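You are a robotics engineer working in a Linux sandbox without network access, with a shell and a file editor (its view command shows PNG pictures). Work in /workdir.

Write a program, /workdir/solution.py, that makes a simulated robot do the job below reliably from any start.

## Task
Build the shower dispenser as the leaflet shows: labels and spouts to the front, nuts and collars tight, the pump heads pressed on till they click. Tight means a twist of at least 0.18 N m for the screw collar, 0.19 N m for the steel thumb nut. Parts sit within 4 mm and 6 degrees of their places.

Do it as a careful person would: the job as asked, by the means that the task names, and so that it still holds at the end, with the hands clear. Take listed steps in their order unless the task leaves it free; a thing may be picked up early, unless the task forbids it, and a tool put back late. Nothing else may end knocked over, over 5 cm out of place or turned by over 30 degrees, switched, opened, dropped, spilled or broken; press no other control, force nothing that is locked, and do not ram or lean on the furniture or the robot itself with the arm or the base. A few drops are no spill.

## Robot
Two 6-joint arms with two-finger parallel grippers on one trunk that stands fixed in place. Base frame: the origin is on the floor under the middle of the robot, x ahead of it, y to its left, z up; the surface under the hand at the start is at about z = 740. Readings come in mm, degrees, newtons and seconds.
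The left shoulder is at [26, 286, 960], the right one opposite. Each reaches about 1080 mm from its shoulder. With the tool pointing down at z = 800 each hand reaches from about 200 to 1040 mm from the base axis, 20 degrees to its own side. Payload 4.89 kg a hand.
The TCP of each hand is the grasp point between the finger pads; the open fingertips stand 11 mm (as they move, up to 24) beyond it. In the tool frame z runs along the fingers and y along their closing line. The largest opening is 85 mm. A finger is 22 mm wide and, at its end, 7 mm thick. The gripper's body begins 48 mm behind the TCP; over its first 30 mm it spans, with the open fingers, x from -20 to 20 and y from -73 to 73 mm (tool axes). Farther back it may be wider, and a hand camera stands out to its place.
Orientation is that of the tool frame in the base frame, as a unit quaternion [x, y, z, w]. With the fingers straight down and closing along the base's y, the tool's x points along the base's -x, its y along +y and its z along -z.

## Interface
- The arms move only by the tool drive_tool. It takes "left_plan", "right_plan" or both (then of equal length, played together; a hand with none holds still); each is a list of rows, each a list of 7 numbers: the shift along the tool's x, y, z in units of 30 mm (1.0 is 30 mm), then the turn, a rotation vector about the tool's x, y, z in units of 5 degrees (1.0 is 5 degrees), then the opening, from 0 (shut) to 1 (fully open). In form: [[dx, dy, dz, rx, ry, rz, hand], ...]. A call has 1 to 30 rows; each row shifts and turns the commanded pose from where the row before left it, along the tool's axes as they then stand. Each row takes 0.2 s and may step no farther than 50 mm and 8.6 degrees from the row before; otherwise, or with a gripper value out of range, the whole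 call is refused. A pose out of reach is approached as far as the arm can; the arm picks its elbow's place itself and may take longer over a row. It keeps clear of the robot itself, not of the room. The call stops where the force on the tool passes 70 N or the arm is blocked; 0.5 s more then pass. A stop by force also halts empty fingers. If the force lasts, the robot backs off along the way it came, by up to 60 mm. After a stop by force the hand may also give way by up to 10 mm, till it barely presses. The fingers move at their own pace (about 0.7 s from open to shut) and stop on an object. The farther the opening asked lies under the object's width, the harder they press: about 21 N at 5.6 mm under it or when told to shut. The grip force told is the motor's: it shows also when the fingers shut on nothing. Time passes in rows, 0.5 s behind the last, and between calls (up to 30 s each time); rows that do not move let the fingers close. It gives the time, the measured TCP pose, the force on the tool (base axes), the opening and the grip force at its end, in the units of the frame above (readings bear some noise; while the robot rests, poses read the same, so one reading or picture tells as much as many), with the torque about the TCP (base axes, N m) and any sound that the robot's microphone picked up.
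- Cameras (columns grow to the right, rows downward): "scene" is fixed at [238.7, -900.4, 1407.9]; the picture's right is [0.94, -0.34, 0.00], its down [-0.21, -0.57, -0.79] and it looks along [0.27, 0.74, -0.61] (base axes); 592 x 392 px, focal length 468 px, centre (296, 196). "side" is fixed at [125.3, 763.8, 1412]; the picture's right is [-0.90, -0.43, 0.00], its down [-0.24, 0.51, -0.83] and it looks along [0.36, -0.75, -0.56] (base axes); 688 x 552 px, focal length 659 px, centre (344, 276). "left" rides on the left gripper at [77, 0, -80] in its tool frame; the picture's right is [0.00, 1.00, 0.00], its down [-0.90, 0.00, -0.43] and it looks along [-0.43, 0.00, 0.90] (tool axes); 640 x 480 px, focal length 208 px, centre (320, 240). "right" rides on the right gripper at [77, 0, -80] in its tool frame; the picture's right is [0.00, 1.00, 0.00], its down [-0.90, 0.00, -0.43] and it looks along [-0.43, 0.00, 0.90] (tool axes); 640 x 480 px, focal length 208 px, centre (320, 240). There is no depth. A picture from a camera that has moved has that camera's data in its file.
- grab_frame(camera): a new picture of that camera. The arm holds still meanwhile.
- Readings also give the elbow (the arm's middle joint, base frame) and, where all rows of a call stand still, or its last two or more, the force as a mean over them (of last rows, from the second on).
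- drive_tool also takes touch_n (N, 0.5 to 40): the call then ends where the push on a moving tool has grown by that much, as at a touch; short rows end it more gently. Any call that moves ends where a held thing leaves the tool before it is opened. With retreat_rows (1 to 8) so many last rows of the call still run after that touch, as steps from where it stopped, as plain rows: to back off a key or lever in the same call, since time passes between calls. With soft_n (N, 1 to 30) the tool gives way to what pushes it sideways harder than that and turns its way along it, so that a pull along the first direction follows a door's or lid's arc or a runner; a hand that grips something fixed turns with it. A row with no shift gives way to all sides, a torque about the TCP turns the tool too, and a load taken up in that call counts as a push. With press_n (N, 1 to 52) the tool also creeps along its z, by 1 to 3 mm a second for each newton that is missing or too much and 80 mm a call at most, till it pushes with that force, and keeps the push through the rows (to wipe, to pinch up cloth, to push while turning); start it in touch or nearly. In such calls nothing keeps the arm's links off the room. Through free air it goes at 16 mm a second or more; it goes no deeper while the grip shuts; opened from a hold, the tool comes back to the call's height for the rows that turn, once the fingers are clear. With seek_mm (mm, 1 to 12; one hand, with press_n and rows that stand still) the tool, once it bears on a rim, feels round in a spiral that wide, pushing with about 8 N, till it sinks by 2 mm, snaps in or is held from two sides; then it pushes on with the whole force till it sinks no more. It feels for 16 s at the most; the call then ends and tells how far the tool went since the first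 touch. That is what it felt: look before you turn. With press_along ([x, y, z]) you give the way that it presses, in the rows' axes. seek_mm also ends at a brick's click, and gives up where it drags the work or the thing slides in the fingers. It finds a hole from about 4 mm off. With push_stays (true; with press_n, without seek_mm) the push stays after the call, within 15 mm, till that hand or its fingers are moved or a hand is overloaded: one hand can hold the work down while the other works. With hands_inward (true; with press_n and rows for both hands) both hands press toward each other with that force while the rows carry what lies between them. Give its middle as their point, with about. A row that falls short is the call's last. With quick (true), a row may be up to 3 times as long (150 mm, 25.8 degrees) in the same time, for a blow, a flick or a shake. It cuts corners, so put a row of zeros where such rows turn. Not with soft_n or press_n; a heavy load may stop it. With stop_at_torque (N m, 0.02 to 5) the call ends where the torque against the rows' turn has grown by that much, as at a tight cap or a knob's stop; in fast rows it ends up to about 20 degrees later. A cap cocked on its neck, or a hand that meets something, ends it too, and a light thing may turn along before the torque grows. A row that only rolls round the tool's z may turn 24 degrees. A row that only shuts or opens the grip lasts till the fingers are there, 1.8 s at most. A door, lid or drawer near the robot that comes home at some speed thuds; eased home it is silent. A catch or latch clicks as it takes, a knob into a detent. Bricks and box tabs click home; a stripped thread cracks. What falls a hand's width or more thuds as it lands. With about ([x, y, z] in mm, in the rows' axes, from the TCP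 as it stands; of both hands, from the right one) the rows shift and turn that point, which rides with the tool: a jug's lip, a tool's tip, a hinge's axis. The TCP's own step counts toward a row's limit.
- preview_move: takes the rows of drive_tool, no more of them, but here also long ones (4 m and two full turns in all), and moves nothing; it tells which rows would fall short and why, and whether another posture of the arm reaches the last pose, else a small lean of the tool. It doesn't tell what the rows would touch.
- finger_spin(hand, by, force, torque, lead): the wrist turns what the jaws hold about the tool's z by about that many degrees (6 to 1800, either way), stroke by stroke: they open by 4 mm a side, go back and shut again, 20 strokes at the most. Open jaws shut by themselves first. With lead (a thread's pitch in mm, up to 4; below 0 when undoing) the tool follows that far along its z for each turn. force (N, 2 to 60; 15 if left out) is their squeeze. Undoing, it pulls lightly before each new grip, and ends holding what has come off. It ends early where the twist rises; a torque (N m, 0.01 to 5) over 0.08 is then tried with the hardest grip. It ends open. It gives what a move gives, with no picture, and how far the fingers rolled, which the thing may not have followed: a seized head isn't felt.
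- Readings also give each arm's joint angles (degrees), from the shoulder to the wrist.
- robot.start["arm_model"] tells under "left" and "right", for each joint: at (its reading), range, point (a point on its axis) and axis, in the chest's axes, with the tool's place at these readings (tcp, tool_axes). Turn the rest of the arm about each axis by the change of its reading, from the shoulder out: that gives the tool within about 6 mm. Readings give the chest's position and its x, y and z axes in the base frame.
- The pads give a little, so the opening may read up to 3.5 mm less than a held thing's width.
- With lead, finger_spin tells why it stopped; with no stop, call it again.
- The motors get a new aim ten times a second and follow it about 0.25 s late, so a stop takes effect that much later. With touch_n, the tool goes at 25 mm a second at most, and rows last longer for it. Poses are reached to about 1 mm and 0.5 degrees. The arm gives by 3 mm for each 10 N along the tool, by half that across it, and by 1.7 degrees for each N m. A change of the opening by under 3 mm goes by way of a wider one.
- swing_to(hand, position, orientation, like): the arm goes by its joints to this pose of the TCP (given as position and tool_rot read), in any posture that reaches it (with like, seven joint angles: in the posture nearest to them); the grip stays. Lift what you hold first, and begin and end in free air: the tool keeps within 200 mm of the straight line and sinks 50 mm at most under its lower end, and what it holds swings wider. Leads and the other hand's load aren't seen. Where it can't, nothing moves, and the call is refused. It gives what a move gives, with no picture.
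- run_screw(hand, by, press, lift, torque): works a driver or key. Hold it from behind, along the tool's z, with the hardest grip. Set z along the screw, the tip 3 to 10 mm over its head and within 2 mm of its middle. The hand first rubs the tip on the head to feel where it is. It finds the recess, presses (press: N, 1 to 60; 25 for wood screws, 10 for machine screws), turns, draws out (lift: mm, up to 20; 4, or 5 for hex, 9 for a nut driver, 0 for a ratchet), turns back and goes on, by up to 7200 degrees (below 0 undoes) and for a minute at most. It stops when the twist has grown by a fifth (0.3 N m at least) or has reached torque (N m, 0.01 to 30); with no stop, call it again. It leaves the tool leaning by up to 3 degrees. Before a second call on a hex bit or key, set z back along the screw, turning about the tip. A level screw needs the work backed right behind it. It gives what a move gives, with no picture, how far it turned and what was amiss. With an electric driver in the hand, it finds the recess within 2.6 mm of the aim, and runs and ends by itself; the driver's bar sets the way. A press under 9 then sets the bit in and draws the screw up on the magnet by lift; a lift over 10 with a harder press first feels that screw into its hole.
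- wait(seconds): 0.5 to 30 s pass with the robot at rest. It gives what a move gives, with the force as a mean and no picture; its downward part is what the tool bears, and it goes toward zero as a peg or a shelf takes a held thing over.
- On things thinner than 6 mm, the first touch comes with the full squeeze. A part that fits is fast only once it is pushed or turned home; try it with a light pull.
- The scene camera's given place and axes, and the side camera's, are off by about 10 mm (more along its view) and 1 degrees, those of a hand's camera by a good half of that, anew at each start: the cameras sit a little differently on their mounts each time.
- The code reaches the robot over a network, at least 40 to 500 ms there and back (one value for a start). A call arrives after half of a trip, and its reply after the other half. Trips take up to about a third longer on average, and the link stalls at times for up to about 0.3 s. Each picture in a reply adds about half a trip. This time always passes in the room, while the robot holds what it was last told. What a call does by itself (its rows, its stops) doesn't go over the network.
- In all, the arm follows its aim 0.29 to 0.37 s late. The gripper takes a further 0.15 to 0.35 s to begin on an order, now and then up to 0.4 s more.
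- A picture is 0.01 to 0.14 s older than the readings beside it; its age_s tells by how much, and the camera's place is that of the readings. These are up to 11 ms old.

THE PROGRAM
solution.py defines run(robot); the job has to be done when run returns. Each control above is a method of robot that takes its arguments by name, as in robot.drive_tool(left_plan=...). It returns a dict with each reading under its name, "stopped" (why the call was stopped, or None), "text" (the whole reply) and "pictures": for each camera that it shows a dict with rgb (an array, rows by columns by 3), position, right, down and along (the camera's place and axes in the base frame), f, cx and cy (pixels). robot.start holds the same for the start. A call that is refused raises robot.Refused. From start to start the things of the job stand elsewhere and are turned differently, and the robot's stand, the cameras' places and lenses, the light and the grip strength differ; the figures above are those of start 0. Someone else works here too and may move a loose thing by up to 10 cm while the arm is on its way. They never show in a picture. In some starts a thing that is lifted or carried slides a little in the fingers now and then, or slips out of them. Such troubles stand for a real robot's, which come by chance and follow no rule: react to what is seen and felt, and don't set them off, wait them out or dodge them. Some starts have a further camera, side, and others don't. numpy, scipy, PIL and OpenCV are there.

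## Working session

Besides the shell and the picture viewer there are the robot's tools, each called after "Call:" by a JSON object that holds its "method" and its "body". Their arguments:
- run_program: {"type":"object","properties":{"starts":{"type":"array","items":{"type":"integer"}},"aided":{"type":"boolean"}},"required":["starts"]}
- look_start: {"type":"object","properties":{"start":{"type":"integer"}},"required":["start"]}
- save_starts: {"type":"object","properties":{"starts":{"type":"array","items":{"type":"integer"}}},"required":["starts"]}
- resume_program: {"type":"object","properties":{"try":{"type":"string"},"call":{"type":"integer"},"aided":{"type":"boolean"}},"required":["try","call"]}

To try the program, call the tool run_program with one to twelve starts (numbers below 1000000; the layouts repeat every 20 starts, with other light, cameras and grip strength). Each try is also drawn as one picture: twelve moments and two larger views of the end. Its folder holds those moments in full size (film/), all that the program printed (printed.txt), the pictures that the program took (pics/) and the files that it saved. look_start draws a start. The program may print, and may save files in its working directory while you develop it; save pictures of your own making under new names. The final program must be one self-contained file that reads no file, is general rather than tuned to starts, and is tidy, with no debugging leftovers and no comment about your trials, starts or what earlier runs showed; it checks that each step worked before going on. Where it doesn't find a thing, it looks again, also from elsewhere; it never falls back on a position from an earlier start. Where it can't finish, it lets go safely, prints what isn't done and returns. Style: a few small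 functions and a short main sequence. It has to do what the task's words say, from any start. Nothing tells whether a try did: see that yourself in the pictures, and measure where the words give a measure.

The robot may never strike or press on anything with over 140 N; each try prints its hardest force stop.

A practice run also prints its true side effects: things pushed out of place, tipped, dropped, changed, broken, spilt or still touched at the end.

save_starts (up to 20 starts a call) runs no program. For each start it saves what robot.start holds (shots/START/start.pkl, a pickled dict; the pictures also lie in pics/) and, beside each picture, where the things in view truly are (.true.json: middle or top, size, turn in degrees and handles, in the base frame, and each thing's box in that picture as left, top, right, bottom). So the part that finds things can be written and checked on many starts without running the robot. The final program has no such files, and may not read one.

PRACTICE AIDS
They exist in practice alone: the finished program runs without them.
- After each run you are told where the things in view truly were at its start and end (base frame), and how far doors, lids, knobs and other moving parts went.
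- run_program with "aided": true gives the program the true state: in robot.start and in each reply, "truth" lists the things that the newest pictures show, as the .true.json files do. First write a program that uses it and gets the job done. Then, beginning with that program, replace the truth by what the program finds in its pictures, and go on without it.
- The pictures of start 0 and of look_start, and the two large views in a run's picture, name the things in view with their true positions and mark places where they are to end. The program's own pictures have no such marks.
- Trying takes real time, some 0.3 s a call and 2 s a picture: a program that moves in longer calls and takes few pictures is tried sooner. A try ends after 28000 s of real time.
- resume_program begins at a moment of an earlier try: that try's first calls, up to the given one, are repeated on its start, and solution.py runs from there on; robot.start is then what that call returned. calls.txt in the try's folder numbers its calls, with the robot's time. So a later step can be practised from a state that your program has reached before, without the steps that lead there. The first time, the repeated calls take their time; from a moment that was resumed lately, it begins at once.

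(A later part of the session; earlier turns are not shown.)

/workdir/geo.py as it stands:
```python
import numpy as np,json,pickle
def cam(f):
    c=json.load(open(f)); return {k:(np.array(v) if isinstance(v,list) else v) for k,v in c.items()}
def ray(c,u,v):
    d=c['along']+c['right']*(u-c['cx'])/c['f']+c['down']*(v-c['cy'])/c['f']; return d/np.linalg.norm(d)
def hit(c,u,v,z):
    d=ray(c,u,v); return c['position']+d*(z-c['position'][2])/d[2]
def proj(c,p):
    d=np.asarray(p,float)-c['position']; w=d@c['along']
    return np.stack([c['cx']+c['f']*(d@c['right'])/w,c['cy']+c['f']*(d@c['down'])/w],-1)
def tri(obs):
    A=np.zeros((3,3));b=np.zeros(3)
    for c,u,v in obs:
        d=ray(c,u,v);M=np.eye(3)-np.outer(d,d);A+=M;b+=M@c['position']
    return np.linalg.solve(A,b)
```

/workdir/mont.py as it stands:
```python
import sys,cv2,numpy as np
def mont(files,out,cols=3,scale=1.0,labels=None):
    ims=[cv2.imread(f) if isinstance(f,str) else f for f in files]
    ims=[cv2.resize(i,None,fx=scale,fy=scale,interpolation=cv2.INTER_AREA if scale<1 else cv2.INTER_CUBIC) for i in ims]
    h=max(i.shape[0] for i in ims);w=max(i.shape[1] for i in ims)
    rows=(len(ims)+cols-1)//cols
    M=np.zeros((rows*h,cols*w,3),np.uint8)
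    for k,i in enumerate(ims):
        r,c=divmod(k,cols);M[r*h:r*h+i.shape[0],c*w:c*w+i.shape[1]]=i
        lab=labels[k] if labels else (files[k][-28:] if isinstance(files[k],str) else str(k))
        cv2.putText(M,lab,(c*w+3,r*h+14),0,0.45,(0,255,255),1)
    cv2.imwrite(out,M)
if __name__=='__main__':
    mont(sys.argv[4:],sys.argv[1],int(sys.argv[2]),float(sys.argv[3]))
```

View /workdir/v/a.png

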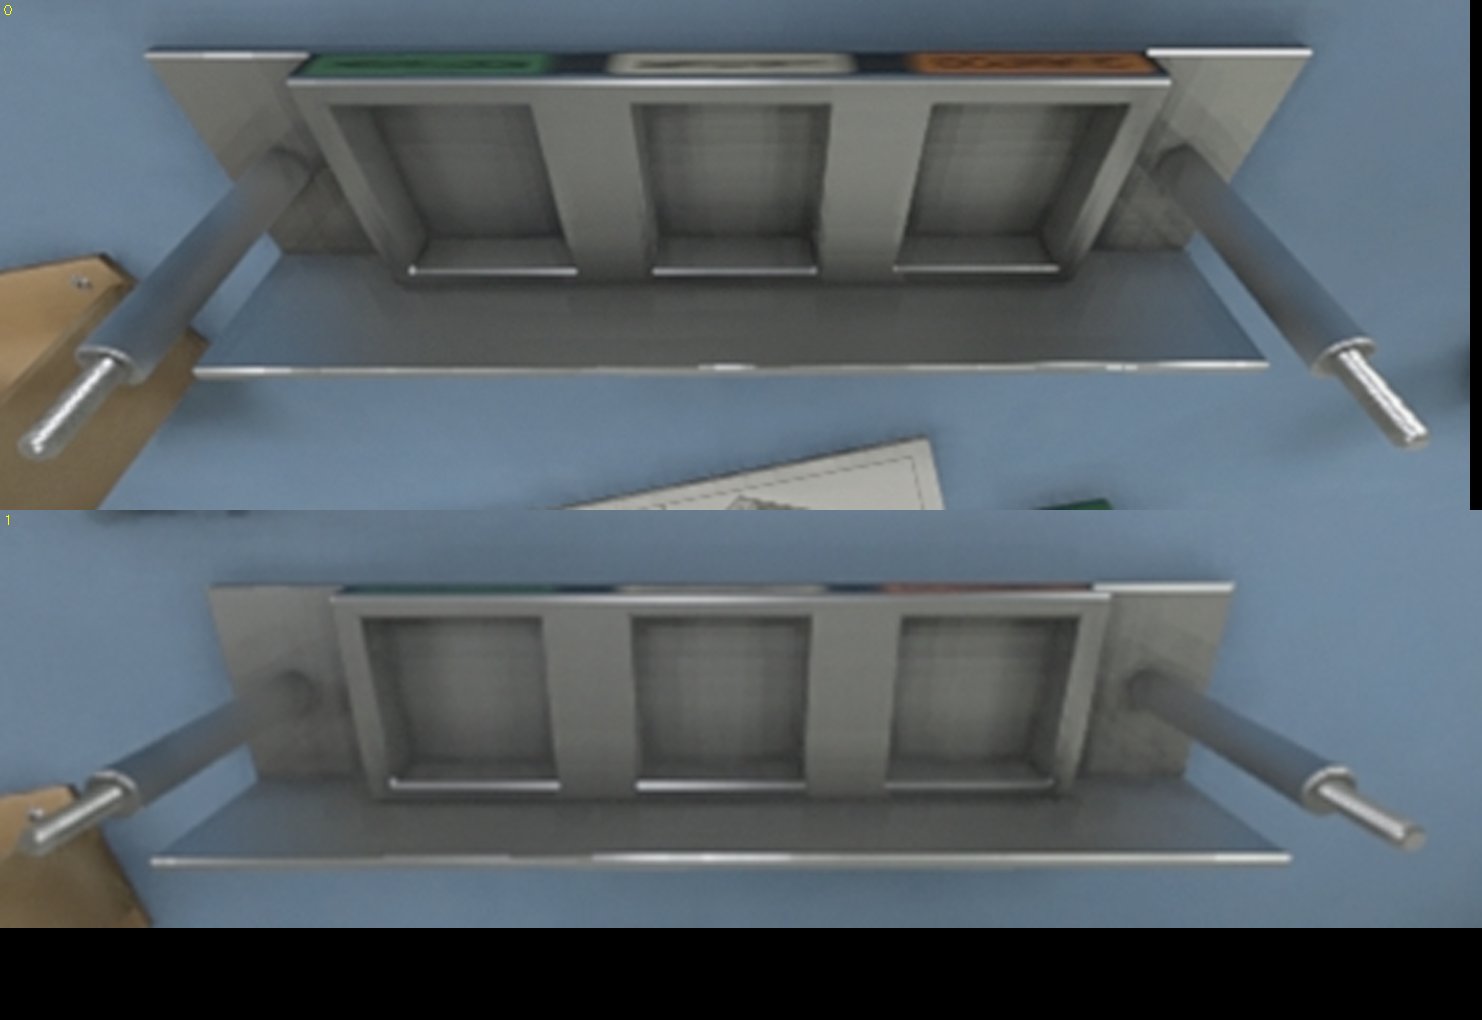

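View /workdir/v/b.png

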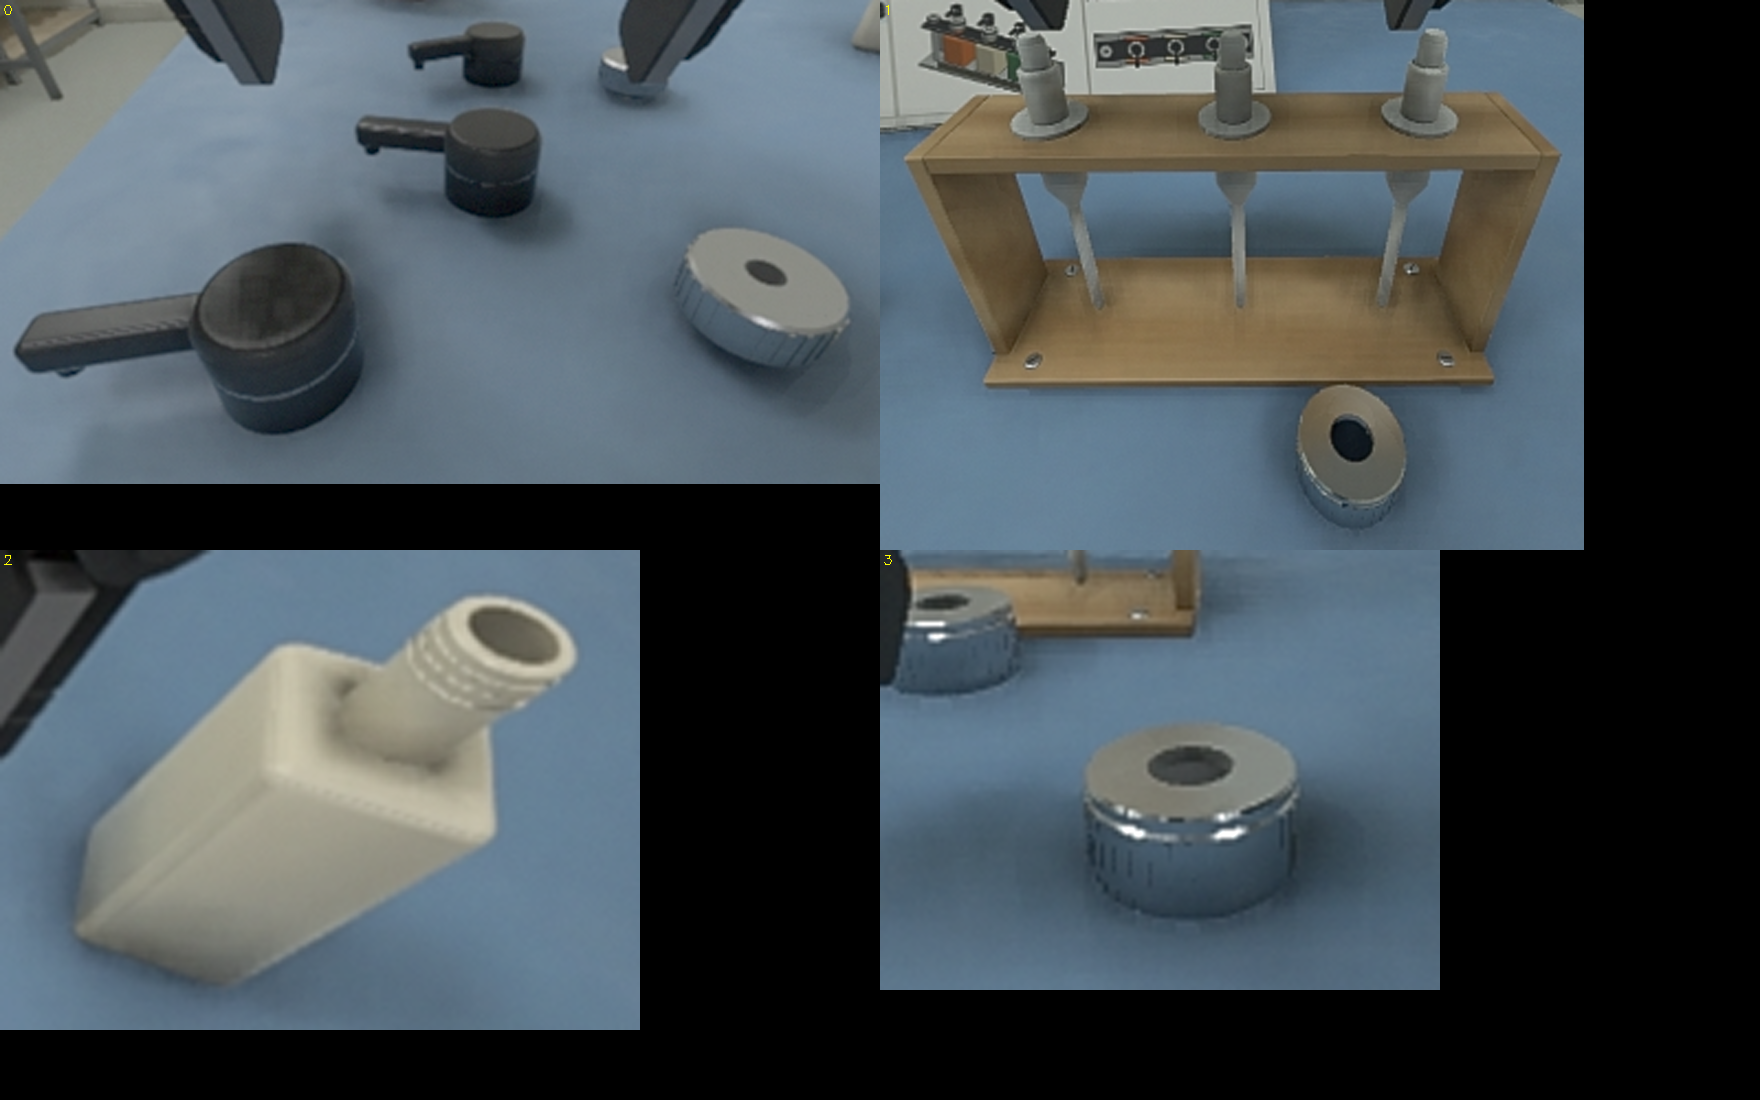

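```bash
cd /workdir; cat > ef.py <<'E'
# measuring tool: fits edge models with free dimensions to pictures
import cv2,glob,numpy as np
from geo import cam
from scipy.optimize import least_squares
from scipy.ndimage import map_coordinates
from scipy.spatial.transform import Rotation as Rot
def load(f):
    c=cam(f[:-3]+'json');c['bgr']=cv2.imread(f);c['im']=cv2.GaussianBlur(np.sqrt(c['bgr'].astype(np.float32)*255),(0,0),.6);c['M']=np.stack([c['right'],c['down'],c['along']],1);c['file']=f;return c
def pose(c,he): return c['position']+c['M']@he[:3], c['M']@Rot.from_rotvec(np.radians(he[3:])).as_matrix()
def pr(c,he,P):
    p,M=pose(c,he);q=(P-p)@M;return q[:,:2]/np.maximum(q[:,2:],1e-3)*c['f']+[c['cx']-.5,c['cy']-.5]
def seg(a,b,n=10,m=.08):
    a=np.array(a,float);b=np.array(b,float);t=np.linspace(m,1-m,n)[:,None];return np.c_[a+(b-a)*t,np.tile((b-a)/np.linalg.norm(b-a),(n,1))]
def circ(x,y,z,r,n=20,a0=0,a1=2*np.pi):
    a=np.linspace(a0,a1,n,endpoint=False)+(a1-a0)/n/2;return np.c_[x+r*np.cos(a),y+r*np.sin(a),np.full(n,z),-np.sin(a),np.cos(a),np.zeros(n)]
def side(eye,x,y,r,z0,z1,n=6):
    d=eye[:2]-[x,y];a=np.arctan2(d[1],d[0]);b=np.arccos(min(.99,r/np.linalg.norm(d)))
    return np.vstack([seg([x+r*np.cos(a+s*b),y+r*np.sin(a+s*b),z0],[x+r*np.cos(a+s*b),y+r*np.sin(a+s*b),z1],n) for s in(-1,1)])
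def arc(eye,x,y,z,r,near=True,n=10):
    d=eye[:2]-[x,y];a=np.arctan2(d[1],d[0])+(0 if near else np.pi);return circ(x,y,z,r,n,a-1.2,a+1.2)
def place(E,x,y,yaw,z=740):
    R=Rot.from_euler('z',yaw,degrees=True).as_matrix();return np.c_[E[:,:3]@R.T+[x,y,z],E[:,3:]@R.T]
def local(eye,x,y,yaw,z=740):
    return Rot.from_euler('z',yaw,degrees=True).as_matrix().T@(eye-[x,y,z])
def search(c,he,E,w):
    uv=pr(c,he,E[:,:3]);t=pr(c,he,E[:,:3]+E[:,3:]*.5)-uv;t/=np.linalg.norm(t,axis=1)[:,None]+1e-9;n=np.c_[-t[:,1],t[:,0]]
    s=np.arange(-w-.5,w+.51,.25);S=uv[:,None]+n[:,None]*s[None,:,None]
    I=sum(np.stack([map_coordinates(c['im'][...,k],[(S+t[:,None]*o)[...,1],(S+t[:,None]*o)[...,0]],order=1,mode='nearest') for k in range(3)],-1) for o in(-1,0,1))/3
    G=np.linalg.norm(I[:,4:]-I[:,:-4],axis=2);k=G.argmax(1);ok=(k>0)&(k<G.shape[1]-1);k=k.clip(1,G.shape[1]-2);i=np.arange(len(k))
    off=s[2:-2][k]+.25*.5*(G[i,k-1]-G[i,k+1])/(G[i,k-1]-2*G[i,k]+G[i,k+1]-1e-9)
    ok&=(G[i,k]>6)&(uv[:,0]>4)&(uv[:,0]<635)&(uv[:,1]>4)&(uv[:,1]<475)
    ok&=~((uv[:,1]>c.get('vmax',275))&((abs(uv[:,0]-318)>65)|(uv[:,1]>375)))
    return uv+n*off[:,None],n,ok
def fit(model,P,free,cs,ws=(4,3,2,1.5,1.5),out=None,quiet=False):
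    P=dict(P)
    def he(P): return np.array([P[k] for k in('hx','hy','hz','rx','ry','rz')])
    for w in ws:
        eyes=[pose(c,he(P))[0] for c in cs]
        obs=[search(c,he(P),model(P,e,c),w) for c,e in zip(cs,eyes)]
        def res(x):
            Q={**P,**dict(zip(free,x))}
            return np.concatenate([(((pr(c,he(Q),model(Q,e,c)[:,:3])-o[0])*o[1]).sum(1))[o[2]] for c,e,o in zip(cs,eyes,obs)]+[.01*(x-x0)])
        x0=np.array([P[k] for k in free],float)
        if free:
            s=least_squares(res,x0,loss='cauchy',f_scale=max(.3,w/5));P.update(zip(free,s.x))
    if free and not quiet:
        sd=np.sqrt(np.diag(np.linalg.inv(s.jac.T@s.jac)))*.3
        print(' '.join(f'{k}={P[k]:.2f}({d:.2f})' for k,d in zip(free,sd)),'med',np.median(abs(s.fun)).round(2),len(s.fun))
    if out:
        from mont import mont
        ims=[]
        for c,e in zip(cs,eyes):
            uv=pr(c,he(P),model(P,e,c)[:,:3]);uv=uv[(uv>0).all(1)&(uv<[640,480]).all(1)]
            if not len(uv): continue
            a=np.maximum(uv.min(0)-15,0).astype(int);b=(uv.max(0)+15).astype(int);im=c['bgr'][a[1]:b[1],a[0]:b[0]]
            z=min(900/im.shape[1],500/im.shape[0]);im=cv2.resize((255*(im/255)**.7).astype(np.uint8),None,fx=z,fy=z,interpolation=cv2.INTER_CUBIC)
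            for q in uv: cv2.circle(im,tuple(((q-a+.5)*z).astype(int).tolist()),1,(0,0,255),-1)
            ims.append(im)
        mont(ims[:6],out,2)
    return P
HE=dict(hx=0,hy=0,hz=0,rx=0,ry=0,rz=0)
E
cat > m1.py <<'E'
from ef import *
import pickle
fs=sorted(glob.glob('runs/004_start0/pics/*left.png'))[1:]
cs=[load(f) for f in fs]
def nuts(P,eye,c):
    return np.vstack([circ(P['x%d'%i],P['y%d'%i],P['nz'],r) for i in(0,1) for r in(P['ro'],P['ri'])])
def bar(P,eye,c):
    e=local(eye,P['bx'],P['by'],P['ba']);L=P['L']/2;W=P['W']/2
    z=lambda v:(20-P['T'] if v else 20)
    E=[seg([-L,s*W,z(s*e[1]>W)],[L,s*W,z(s*e[1]>W)],30) for s in(-1,1)]+[seg([s*L,-W,z(s*e[0]>L)],[s*L,W,z(s*e[0]>L)],8) for s in(-1,1)]
    E+=[circ(k*P['pitch'],0,20,P['R']) for k in(-1,0,1)]+[circ(k*P['ends'],0,20,P['r'],10) for k in(-1,1)]
    return place(np.vstack(E),P['bx'],P['by'],P['ba'])
P=dict(HE,x0=524,y0=130,x1=557,y1=234,nz=750,ro=12,ri=3,bx=464,by=-100,ba=-90,L=306,W=40,T=8,pitch=80,R=15,ends=138,r=4)
if __name__=='__main__':
    both=lambda P,e,c:np.vstack([nuts(P,e,c),bar(P,e,c)])
    P=fit(both,P,list(HE),cs,(12,10,8,6,4))
    P=fit(both,P,[k for k in P if k not in('L',)],cs,(5,4,3,2,2,1.5,1.5),out='v/a.png')
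    pickle.dump(P,open('he0L.pkl','wb'))
E
python3 m1.py
```

```text
hx=3.48(0.06) hy=0.95(0.06) hz=2.30(0.04) rx=0.12(0.02) ry=-0.05(0.01) rz=0.11(0.01) med 0.92 1114
hx=2.30(0.08) hy=1.10(0.07) hz=0.84(0.05) rx=0.11(0.02) ry=0.26(0.01) rz=0.23(0.01) x0=523.25(0.07) y0=129.57(0.08) x1=556.52(0.08) y1=233.75(0.08) nz=754.05(0.07) ro=12.10(0.04) ri=2.85(0.03) bx=463.38(0.06) by=-100.01(0.07) ba=-89.98(0.01) W=39.58(0.05) T=7.26(0.08) pitch=77.98(0.05) R=13.92(0.03) ends=136.92(0.06) r=3.40(0.04) med 0.25 1191
```

View /workdir/v/a.png

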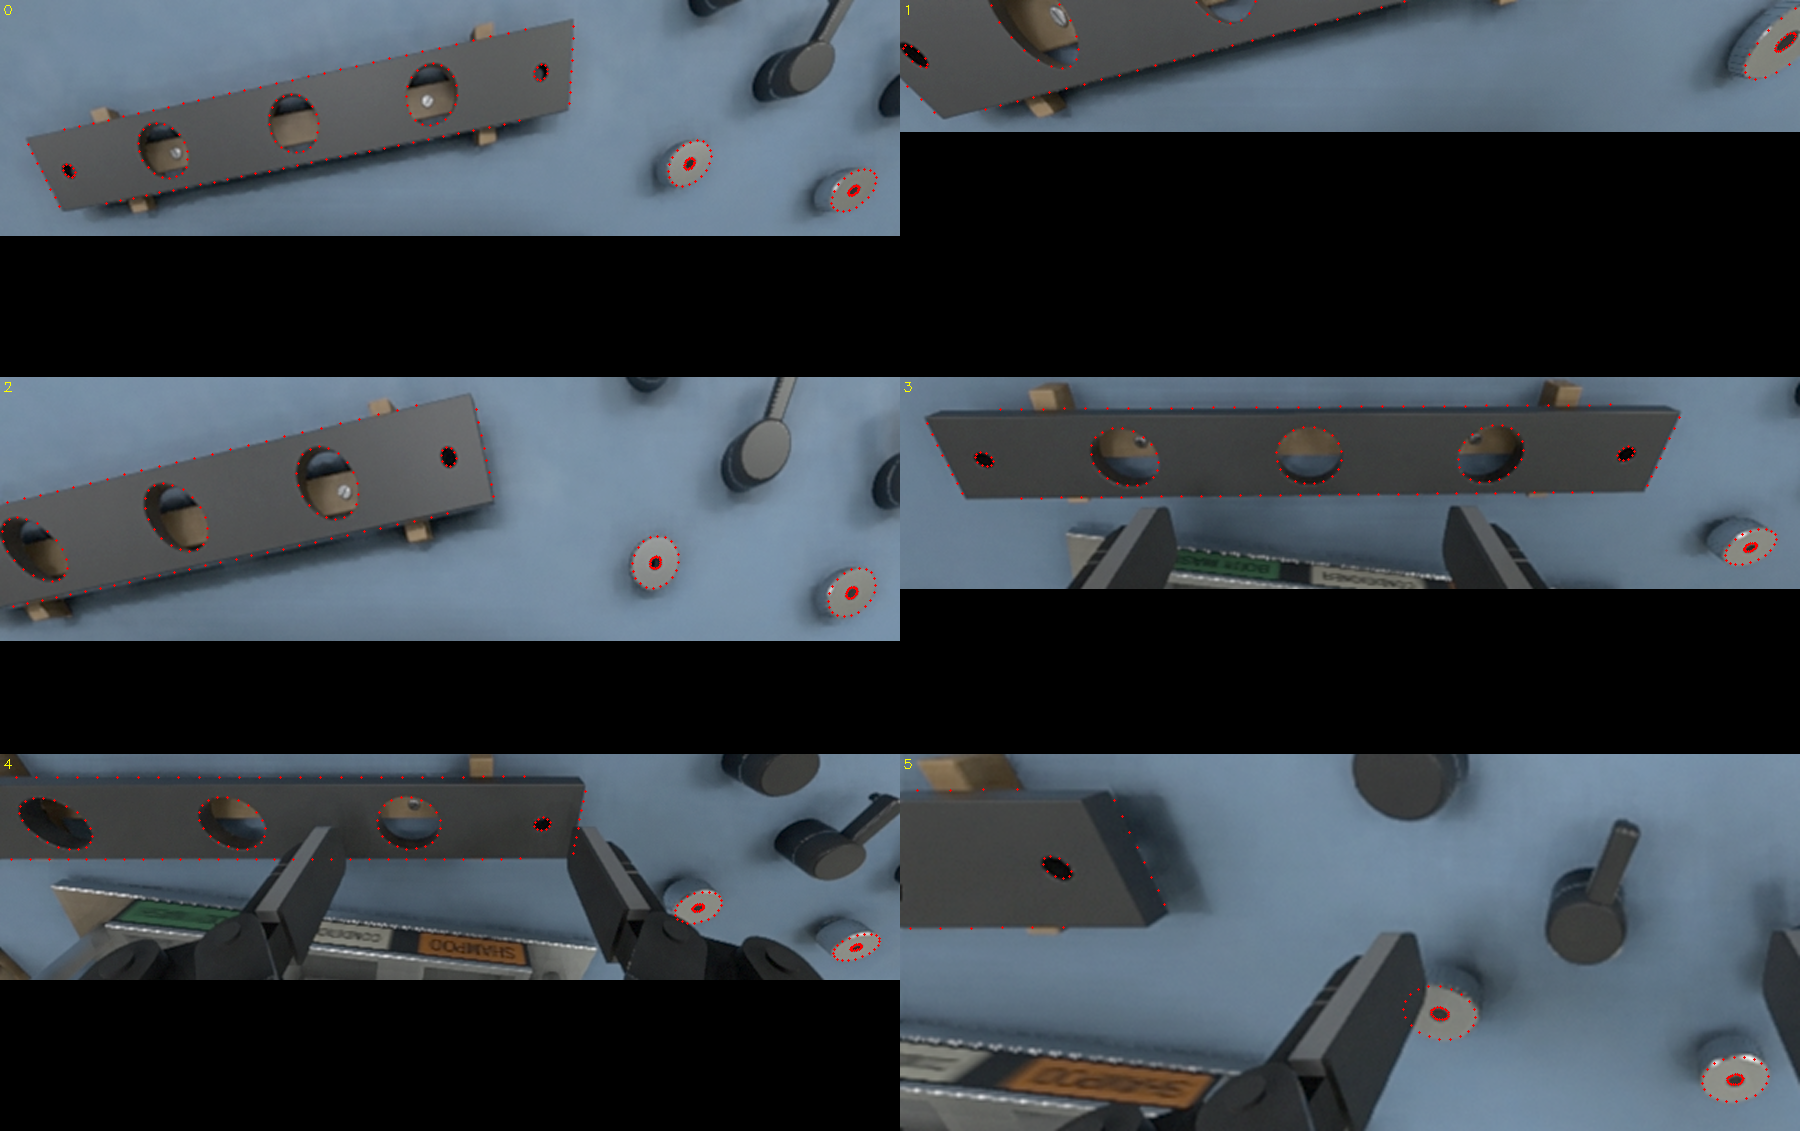

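```bash
cd /workdir; cat > m2.py <<'E'
from ef import *
import pickle
fs=sorted(glob.glob('runs/004_start0/pics/*left.png'))[1:]
cs=[load(f) for f in fs]
P0=pickle.load(open('he0L.pkl','rb'));H={k:P0[k] for k in HE}
from geo import tri
def T(obs):
    o=[]
    for c,u,v in obs:
        p,M=pose(c,np.array(list(H.values())));o.append((dict(c,position=p,right=M[:,0],down=M[:,1],along=M[:,2]),u,v))
    return local(tri(o),574,-76,-100).round(1)
a=lambda x,y:(cs[1],70+x/3,100+y/3); b=lambda x,y:(cs[0],130+x/3.8,160+(y-510)/3.8)
for n,p,q in [('plate',(147,52),(210,586)),('plate',(1312,50),(1235,585)),('block',(288,80),(332,598)),('block',(1170,80),(1110,596)),('wall',(194,374),(152,862)),('wall',(1268,366),(1291,858)),('pock',(632,104),(630,617)),('pock',(832,104),(812,617)),('pockb',(653,270),(637,785)),('pockb',(817,270),(805,785)),('tip',(36,445),(36,840)),('tip',(1412,437),(1413,838)),('sh',(1348,358),(1330,790))]:
    print(n,T([a(*p),b(*q)]))
E
python3 m2.py
```

```text
plate [156.3 -34.1   7.2]
plate [-158.8  -34.5    6.4]
block [112.6 -33.1  22. ]
block [-112.   -34.3   24.7]
wall [156.8  30.9  64.3]
wall [-158.5   30.3   63.4]
pock [ 26.  -27.7  23.1]
pock [-26.7 -28.   23.9]
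pockb [26.5 25.4 23.3]
pockb [-27.2  25.1  24. ]
tip [137.2  -2.2 115.2]
tip [-139.4   -2.2  114.9]
sh [-137.    -4.    94.2]
```

```bash
cd /workdir; cat > m3.py <<'E'
from ef import *
import pickle
fs=sorted(glob.glob('runs/004_start0/pics/*left.png'))[1:]
cs=[load(f) for f in fs]
P0=pickle.load(open('he0L.pkl','rb'));H={k:P0[k] for k in HE}
def bracket(P,eye,c):
    e=local(eye,P['x'],P['y'],P['a']);E=[];h=P['h'];z=P['zb']
    for k in(-1,0,1):
        cx=78*k;E+=[seg([cx-h,s*h,z],[cx+h,s*h,z]) for s in(-1,1)]+[seg([cx+s*h,-h,z],[cx+s*h,h,z]) for s in(-1,1)]
    for s in(-1,1):
        E+=[side(e,s*137,0,P['rp'],30,85),side(e,s*137,0,P['rs'],100,112,4),arc(e,s*137,0,P['zs'],P['rp'],n=6),arc(e,s*137,0,P['zt'],P['rs']-.7,False,5)]
        E+=[seg([s*P['L'],P['yf'],P['zp']],[s*P['L'],P['yw'],P['zp']]),seg([s*P['L'],P['yw'],P['zp']],[s*P['L'],P['yw'],P['zw']]),seg([s*115,P['yf'],P['zp']],[s*P['L'],P['yf'],P['zp']])]
    E+=[seg([-P['L'],P['yb'],P['zw']],[P['L'],P['yb'],P['zw']],30)]
    return place(np.vstack(E),P['x'],P['y'],P['a'])
P=dict(H,x=572,y=-75,a=-100,h=26.5,zb=24,rp=7,rs=3,zs=94,zt=117,L=158,yf=-32,yw=33,yb=35,zp=4,zw=64)
P=fit(bracket,P,['x','y','a'],cs[:3],(4,3,2))
P=fit(bracket,P,[k for k in P if k not in HE],cs[:3],(3,2,2,1.5,1.5),out='v/a.png')
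def head(P,eye,c):
    O=[]
    for i in range(3):
        x,y,a=P['x%d'%i],P['y%d'%i],P['a%d'%i];e=local(eye,x,y,a);w=P['w']
        E=[side(e,0,0,P['r'],2,17,4),arc(e,0,0,0,P['r']),arc(e,0,0,P['zt'],P['r']-.5,False)]
        E+=[seg([s*w,-14,P['z0'] if s*e[0]>w else P['z1']],[s*w,-P['l']+2,P['z0'] if s*e[0]>w else P['z1']],6) for s in(-1,1)]
        E+=[seg([-w,-P['l'],P['z0'] if -e[1]>P['l'] else P['z1']],[w,-P['l'],P['z0'] if -e[1]>P['l'] else P['z1']],3,.3)]
        O.append(place(np.vstack(E),x,y,a))
    return np.vstack(O)
P=dict(H,r=12,zt=20,w=3.5,z0=13,z1=19,l=36)
for i,(x,y,a) in enumerate([(427,134,-89),(476,184,-110),(497,254,-75)]):
    P['x%d'%i]=x-11.7*np.sin(np.radians(a));P['y%d'%i]=y+11.7*np.cos(np.radians(a));P['a%d'%i]=a
print(P)
P=fit(head,P,[k for k in P if k not in HE],cs,(3,2,2,1.5,1.5),out='v/b.png')
def bottle(P,eye,c):
    O=[]
    for i in range(2):
        x,y,a=P['x%d'%i],P['y%d'%i],P['a%d'%i];e=local(eye,x,y,a);w=P['w'];k=P['k']
        C=np.array([[1,1],[-1,1],[-1,-1],[1,-1]]);N=np.array([[0,1],[-1,0],[0,-1],[1,0]]);vis=N@e[:2]>w
        E=[circ(0,0,P['zt'],P['ri']),arc(e,0,0,P['zt'],P['ro'],False)]
        for j in range(4):
            z=0 if vis[j] else P['zs']
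            E.append(seg([*C[j]*w,z],[*C[(j+1)%4]*w,z],6,.15))
            if vis[j]!=vis[j-1]: E.append(seg([*C[j]*(w-k),5],[*C[j]*(w-k),80],8))
        O.append(place(np.vstack(E),x,y,a))
    return np.vstack(O)
P=dict(H,x0=487,y0=412,a0=-27,x1=715,y1=253,a1=126,w=25,k=1,zt=113,zs=88,ri=9,ro=12.5)
P=fit(bottle,P,['k','zt','zs','ri','ro','w'],[cs[2],cs[8],cs[9],cs[10]],(4,3,2,2,1.5,1.5),out='v/c.png')
E
python3 m3.py;  python3 mont.py v/d.png 2 0.55 v/a.png v/c.png
```

```text
x=572.32(0.03) y=-75.48(0.04) a=-99.79(0.02) med 0.65 658
x=571.47(0.04) y=-75.14(0.03) a=-99.82(0.01) h=26.03(0.03) zb=25.68(0.07) rp=5.87(0.05) rs=2.75(0.05) zs=92.87(0.12) zt=117.67(0.08) L=157.65(0.12) yf=-32.40(0.09) yw=32.39(0.12) yb=32.31(0.27) zp=7.92(0.17) zw=63.12(0.34) med 0.2 686
{'hx': np.float64(2.29508746041714), 'hy': np.float64(1.1023135225038365), 'hz': np.float64(0.8382110237620441), 'rx': np.float64(0.11023802865485821), 'ry': np.float64(0.26153229447603926), 'rz': np.float64(0.22789481535642467), 'r': 12, 'zt': 20, 'w': 3.5, 'z0': 13, 'z1': 19, 'l': 36, 'x0': np.float64(438.6982180333298), 'y0': np.float64(134.2041931553162), 'a0': -89, 'x1': np.float64(486.9944036631951), 'y1': np.float64(179.99836432308967), 'a1': -110, 'x2': np.float64(508.3013321675821), 'y2': np.float64(257.0281828276995), 'a2': -75}
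r=11.87(0.02) zt=19.48(0.05) w=3.48(0.05) z0=13.37(0.07) z1=18.25(0.06) l=35.59(0.06) x0=438.46(0.04) y0=134.46(0.04) a0=-89.10(0.14) x1=486.09(0.04) y1=180.08(0.04) a1=-109.94(0.14) x2=507.39(0.05) y2=257.50(0.05) a2=-74.91(0.14) med 0.24 835
k=-0.96(0.11) zt=112.05(0.15) zs=83.81(0.28) ri=7.89(0.08) ro=8.20(0.17) w=22.67(0.09) med 0.28 247
```

View /workdir/v/d.png

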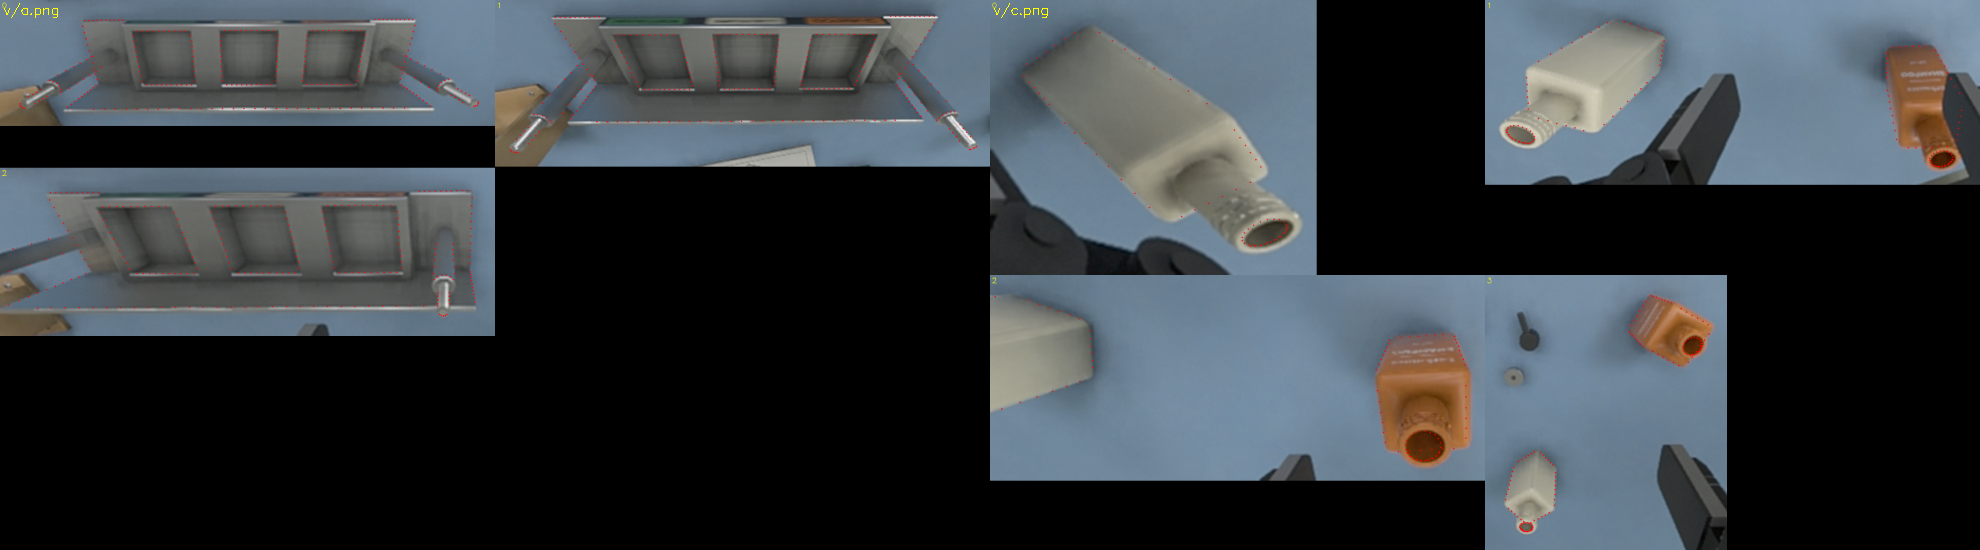

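```bash
cd /workdir; cat > m4.py <<'E'
from ef import *
import pickle
from m1 import bar
fs=sorted(glob.glob('runs/004_start0/pics/*right.png'))[1:6]
cs=[load(f) for f in fs]
P0=pickle.load(open('he0L.pkl','rb'))
def col(P,eye,c):
    return np.vstack([circ(P['x%d'%i],P['y%d'%i],P['nz'],r) for i in(0,1,2) for r in(P['ro'],P['ri'])]+[bar(P,eye,c)])
P=dict(P0,**HE);P.update(x0=422,y0=-319,x1=544,y1=-436,x2=456,y2=-501,nz=758,ro=15,ri=7,bx=464)
P=fit(col,P,list(HE),cs,(12,10,8,6,4,3))
P=fit(col,P,list(HE)+['ro','ri'],cs,(3,2,2,1.5,1.5),out='v/a.png')
def pump(P,eye,c):
    E=[]
    for y in(-340,-400,-460):
        x=P['x'];y=y+P['dy']
        E+=[arc(eye,x,y,P['zf0'],P['rf']),arc(eye,x,y,P['zf1'],P['rf']),side(eye,x,y,P['rb'],846,856,4),side(eye,x,y,P['rs'],862,867,3),arc(eye,x,y,P['zb'],P['rb'],n=6),arc(eye,x,y,P['zt'],P['rs']-1,False,n=5),side(eye,x,y,P['rt'],755,790,4),side(eye,x,y,P['rl'],812,818,2)]
    return np.vstack(E)
P.update(x=599,dy=0,zf0=838,zf1=840,rf=12,rb=6.5,rs=4,zb=858,zt=870,rt=2,rl=7)
P=fit(pump,P,'x dy zf0 zf1 rf rb rs zb zt rt rl'.split(),cs[:2],(3,2,2,1.5,1.5),out='v/b.png')
pickle.dump(P,open('he0R.pkl','wb'))
E
python3 m4.py
```

```text
hx=0.11(0.13) hy=10.54(0.14) hz=-1.56(0.10) rx=1.19(0.04) ry=0.33(0.03) rz=-1.48(0.02) med 1.05 290
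hx=0.60(0.14) hy=10.46(0.13) hz=-1.38(0.12) rx=1.29(0.04) ry=0.25(0.03) rz=-1.42(0.02) ro=15.06(0.09) ri=7.19(0.06) med 0.49 203
x=599.03(0.12) dy=0.32(0.07) zf0=840.04(0.29) zf1=840.05(0.30) rf=14.58(0.18) rb=5.99(0.10) rs=2.89(0.14) zb=858.94(0.14) zt=870.42(0.26) rt=1.26(0.13) rl=7.04(0.27) med 0.33 116
```

View /workdir/v/b.png

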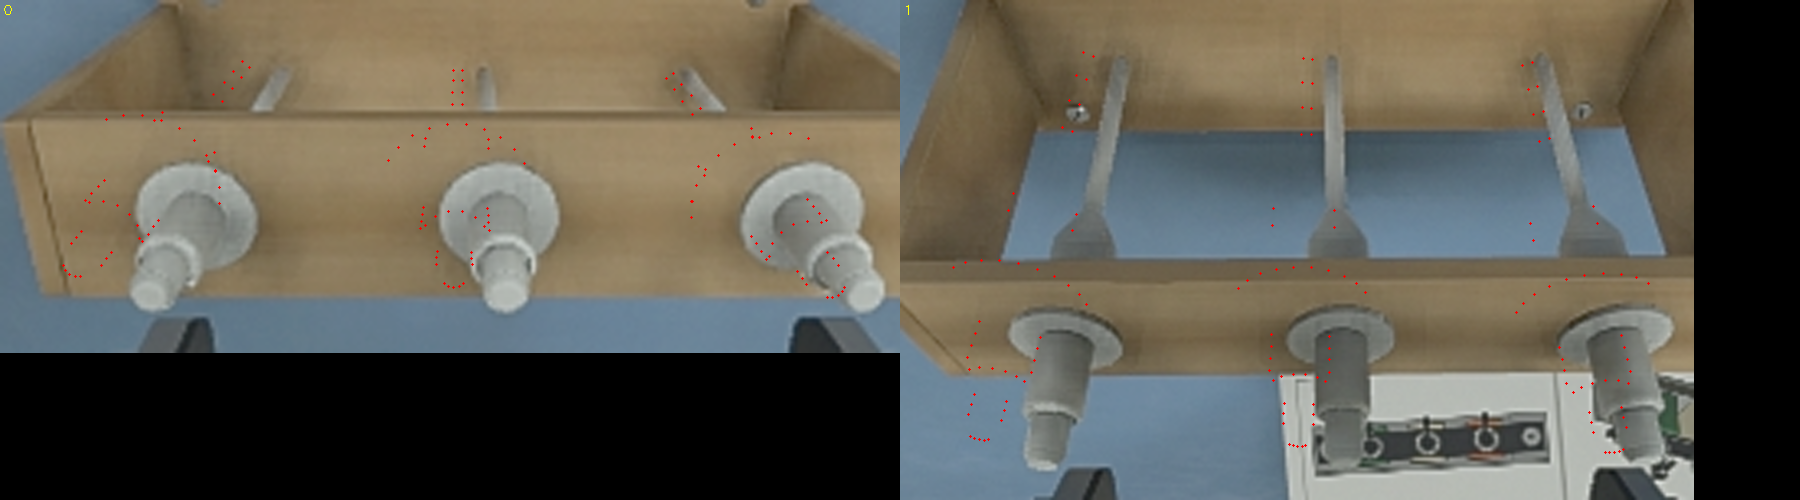

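```bash
cd /workdir; cat > m4b.py <<'E'
from ef import *
import pickle
from m1 import bar
fs=sorted(glob.glob('runs/004_start0/pics/*right.png'))[1:6]
cs=[load(f) for f in fs]
P0=pickle.load(open('he0L.pkl','rb'))
C=[[422,-319,758],[544,-436,758],[456,-501,758]]
obs=[(0,2,1120-960,44),(0,1,1181-960,124),(1,1,1646-1440,66),(2,2,243,523-360),(2,0,368,500-360),(3,2,729-480,564-360),(3,1,783-480,627-360),(4,2,1210-960,552-360)]
s=least_squares(lambda h:np.concatenate([pr(cs[i],h,np.array([C[k]],float))[0]-np.array([u,v])/.75 for i,k,u,v in obs]+[h*[.1,.1,.1,1,1,1]]),np.zeros(6));print(s.x,s.fun.round(1))
def col(P,eye,c):
    return np.vstack([circ(P['x%d'%i],P['y%d'%i],P['nz'],r) for i in(0,1,2) for r in(P['ro'],P['ri'])]+[bar(P,eye,c)])
P=dict(P0,**dict(zip(HE,s.x)));P.update(x0=422,y0=-319,x1=544,y1=-436,x2=456,y2=-501,nz=758,ro=15,ri=7,bx=464)
P=fit(col,P,list(HE)+['ro','ri'],cs,(3,2,2,1.5,1.5),out='v/a.png')
def pump(P,eye,c):
    E=[]
    for y in(-340,-400,-460):
        x=P['x'];y=y+P['dy']
        E+=[arc(eye,x,y,P['zf0'],P['rf']),side(eye,x,y,P['rb'],846,856,4),side(eye,x,y,P['rs'],862,867,3),arc(eye,x,y,P['zb'],P['rb'],n=6),arc(eye,x,y,P['zt'],P['rs']-1,False,n=5),side(eye,x,y,P['rt'],755,790,4),side(eye,x,y,P['rl'],808,812,2)]
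        a=np.arctan2(eye[1]-y,eye[0]-x);E+=[circ(x,y,P['zf1'],P['rf'],4,a+1.6,a+2.3),circ(x,y,P['zf1'],P['rf'],4,a-2.3,a-1.6)]
    return np.vstack(E)
P.update(x=599,dy=0,zf0=834,zf1=836,rf=12,rb=6,rs=4,zb=858,zt=870,rt=2,rl=7)
P=fit(pump,P,'x dy zf0 zf1 rf rb rs zb zt rt rl'.split(),cs[:2],(3,2,2,1.5,1.5),out='v/b.png')
pickle.dump(P,open('he0R.pkl','wb'))
E
python3 m4b.py
```

```text
[-8.04031056  1.64348063 -9.89367247 -0.51398164  0.14216729  0.10235322] [-0.1 -1.6 -0.5 -0.2  0.7  2.8 -0.2 -1.8 -0.3 -0.2  0.8  0.4  1.2  1.4
 -1.7 -1.6 -0.8  0.2 -1.  -0.5  0.1  0.1]
hx=-7.88(0.08) hy=2.48(0.09) hz=-8.46(0.08) rx=0.04(0.03) ry=0.11(0.02) rz=0.27(0.01) ro=16.19(0.04) ri=6.43(0.04) med 0.26 452
x=598.27(0.09) dy=0.25(0.04) zf0=833.92(0.17) zf1=843.03(0.19) rf=11.55(0.12) rb=5.79(0.06) rs=4.04(0.08) zb=861.33(0.09) zt=869.88(0.21) rt=2.43(0.08) rl=5.25(0.16) med 0.25 244/workdir/ef.py:17: RuntimeWarning: invalid value encountered in arccos
  d=eye[:2]-[x,y];a=np.arctan2(d[1],d[0]);b=np.arccos(min(.99,r/np.linalg.norm(d)))
```

View /workdir/v/b.png

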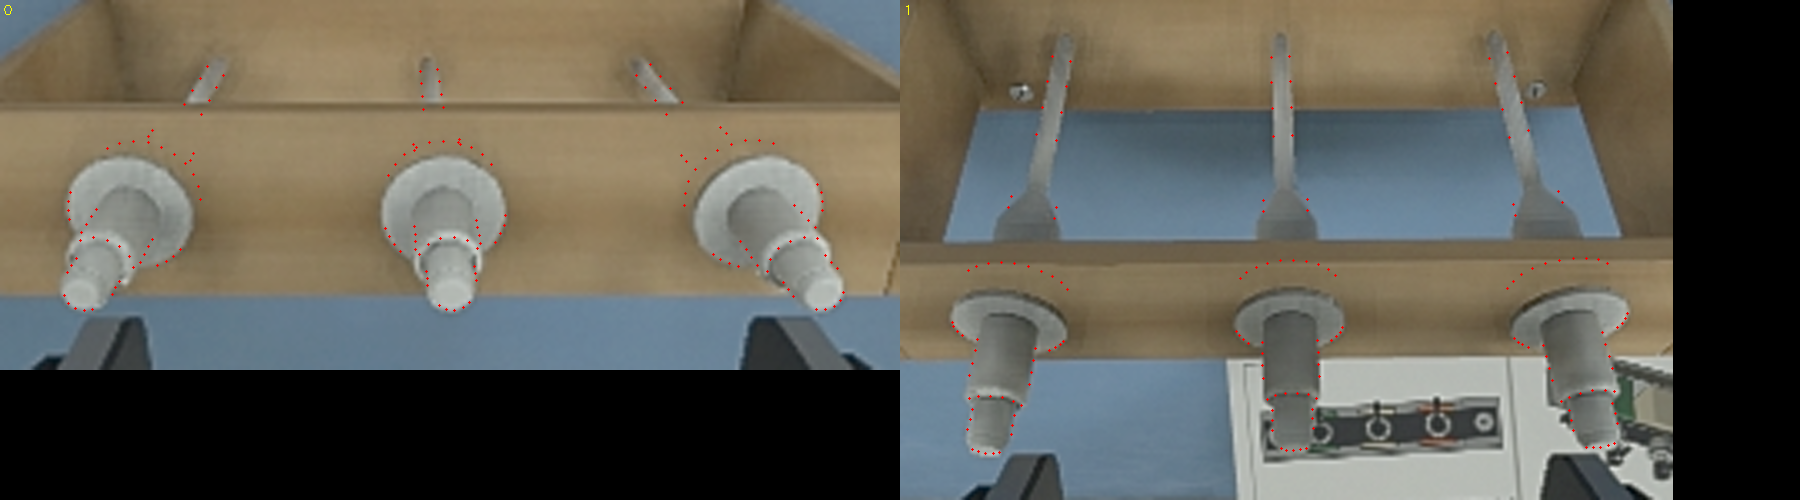

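```bash
cd /workdir; cat > lib1.py <<'E'
import numpy as np, cv2, json, pickle
from scipy.spatial.transform import Rotation as Rot
DOWN=np.diag([-1.,1,-1])
def Rz(a): return Rot.from_euler('z',a,degrees=True).as_matrix()
def Ry(a): return Rot.from_euler('y',a,degrees=True).as_matrix()
def wrap(a): return (a+180)%360-180
def tool(yaw,tilt=0): return Rz(yaw)@Ry(-tilt)@DOWN
def tip(w): return 11+13*np.sqrt(max(0,1-(w/85)**2))
KEEP=('ft_force','torque','gripper_width','grasp_force','position')
class Arm:
    def __init__(s,robot,name):
        s.r=robot;s.n=name;s.take(robot.start);s.g=0.0 if s.gf>5 else min(1,s.w/85)
    def take(s,r):
        s.last=r;s.p=np.array(r[s.n+'_position'],float);s.R=Rot.from_quat(r[s.n+'_tool_rot']).as_matrix();s.w=r[s.n+'_gripper_width']
        s.f=np.array(r[s.n+'_ft_force']);s.t=np.array(r[s.n+'_torque']);s.gf=r[s.n+'_grasp_force']
        s.yaw=np.degrees(np.arctan2(-s.R[0,1],s.R[1,1]));s.tilt=np.degrees(np.arctan2(-s.R[2,0],-s.R[2,2]))
        j=r[s.n+'_joint angles'];head=j[0]*(-1 if s.n=='left' else 1);s.yaw=head+wrap(s.yaw-head)
        return r
    def rep(s,tag):
        r=s.last
        extra=[l for l in r['text'].split('\n') if not l.startswith(('left_','right_','chest','time','left joints','right joints','truth'))]
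        print(f"[{r['time']:.0f}] {s.n} {tag}: p {s.p} yaw {s.yaw:.1f} F {s.f} T {s.t} w {s.w} gf {s.gf}",r['stopped'] or '',' | '.join(extra)[:600])
    def drive(s,rows,**k):
        for i in range(0,len(rows),30):
            r=s.take(s.r.drive_tool(**{s.n+'_plan':[[float(x) for x in q] for q in rows[i:i+30]]},**k))
            if r['stopped']: break
        return r
    def path(s,p,yaw,tilt,step):
        n=int(max(1,np.ceil(np.linalg.norm(p-s.p)/step),np.ceil(np.hypot(yaw-s.yaw,tilt-s.tilt)/8)));rows=[];R=s.R
        for i in range(1,n+1):
            R1=tool(s.yaw+(yaw-s.yaw)*i/n,s.tilt+(tilt-s.tilt)*i/n)
            rows.append([*(R.T@(p-s.p)/n/30),*(Rot.from_matrix(R.T@R1).as_rotvec(degrees=True)/5),s.g]);R=R1
        return rows
    def go(s,p,yaw=None,tilt=None,g=None,step=45,tol=None,**k):
        if g is not None: s.g=g
        p=np.array(p,float);yaw=s.yaw if yaw is None else yaw;tilt=round(s.tilt/5)*5 if tilt is None else tilt
        r=s.drive(s.path(p,yaw,tilt,step),**k)
        if r['stopped'] and 'touch_n' not in k: s.rep('STOPPED')
        for i in range(8 if tol else 0):
            if np.linalg.norm((s.p-p)[:2])<tol and abs(s.yaw-yaw)<.25: break
            rows=s.path(p,yaw,tilt,step);rows[0][:6]=np.array(rows[0][:6])*.7;s.drive(rows)
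        return r
    def dz(s,d,step=45,**k):
        n=int(np.ceil(abs(d)/step));return s.drive([[*(s.R.T@[0,0,d/n/30]),0,0,0,s.g]]*n,**k)
    def grip(s,w):
        s.g=w/85;s.drive([[0]*6+[s.g]]);s.rep('grip')
    def snap(s,c=None):
        r=s.take(s.r.grab_frame(camera=c or s.n))
        if 'truth' in r: s.truth=r['truth']
        return r['pictures'][c or s.n]
    def tell(s,*names):
        for t in getattr(s,'truth',[]):
            if any(n in t['name'] for n in names): print('    truth',{k:v for k,v in t.items() if k not in('box','size')})
    def weigh(s):
        s.take(s.r.wait(seconds=1.5));s.rep('weigh')
BR=np.array([572.0,-75.3,740]);BA=-99.8
def at(x,y,z): return BR+Rz(BA)@[x,y,z]
E
cat lib1.py > solution.py; cat >> solution.py <<'E'
def run(robot):
    L=Arm(robot,'left');A=Arm(robot,'right')
    A.go([450,-480,1050])
    for (x,y,a),k,turn,tilt in [((487,412,-27),-1,0,0),((715,253,126),0,180,0),((837,77,8),1,-90,0)]:
        yaw=wrap(a+turn);z=825
        L.go([x,y,1040],yaw,g=70/85);L.snap()
        L.go([x,y,900],yaw,tol=.7);L.snap()
        L.dz(z-L.p[2],step=10,touch_n=8);L.rep('down');L.snap();L.grip(0);L.snap();L.dz(150);L.weigh();L.snap();L.tell('bottle')
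        y2=wrap(BA+turn)
        L.go([L.p[0],L.p[1],1020]);L.go([*at(78*k,0,0)[:2],1020],y2);L.snap()
        L.go(at(78*k,0,85+26+8),y2,tol=.5);L.rep('over');L.snap()
        L.dz(-30,step=3,touch_n=8);L.rep('in');L.weigh();L.snap()
        L.grip(60);L.dz(110);L.snap();L.tell('bottle','bracket');L.dz(80)
    L.go([464,-100,950],-90,g=62/85);L.snap()
    L.go([464,-100,820],-90,tol=.5);L.snap()
    L.go([464,-100,753.5+tip(40)],-90,step=10,touch_n=8);L.rep('down');L.grip(0);L.snap();L.dz(60,step=15);L.weigh();L.snap();L.tell('bar')
    L.dz(100);L.go(at(0,0,120.5+8+tip(40)),BA,tol=.5);L.snap();L.tell('bar')
E
```

```text
(no output)
```

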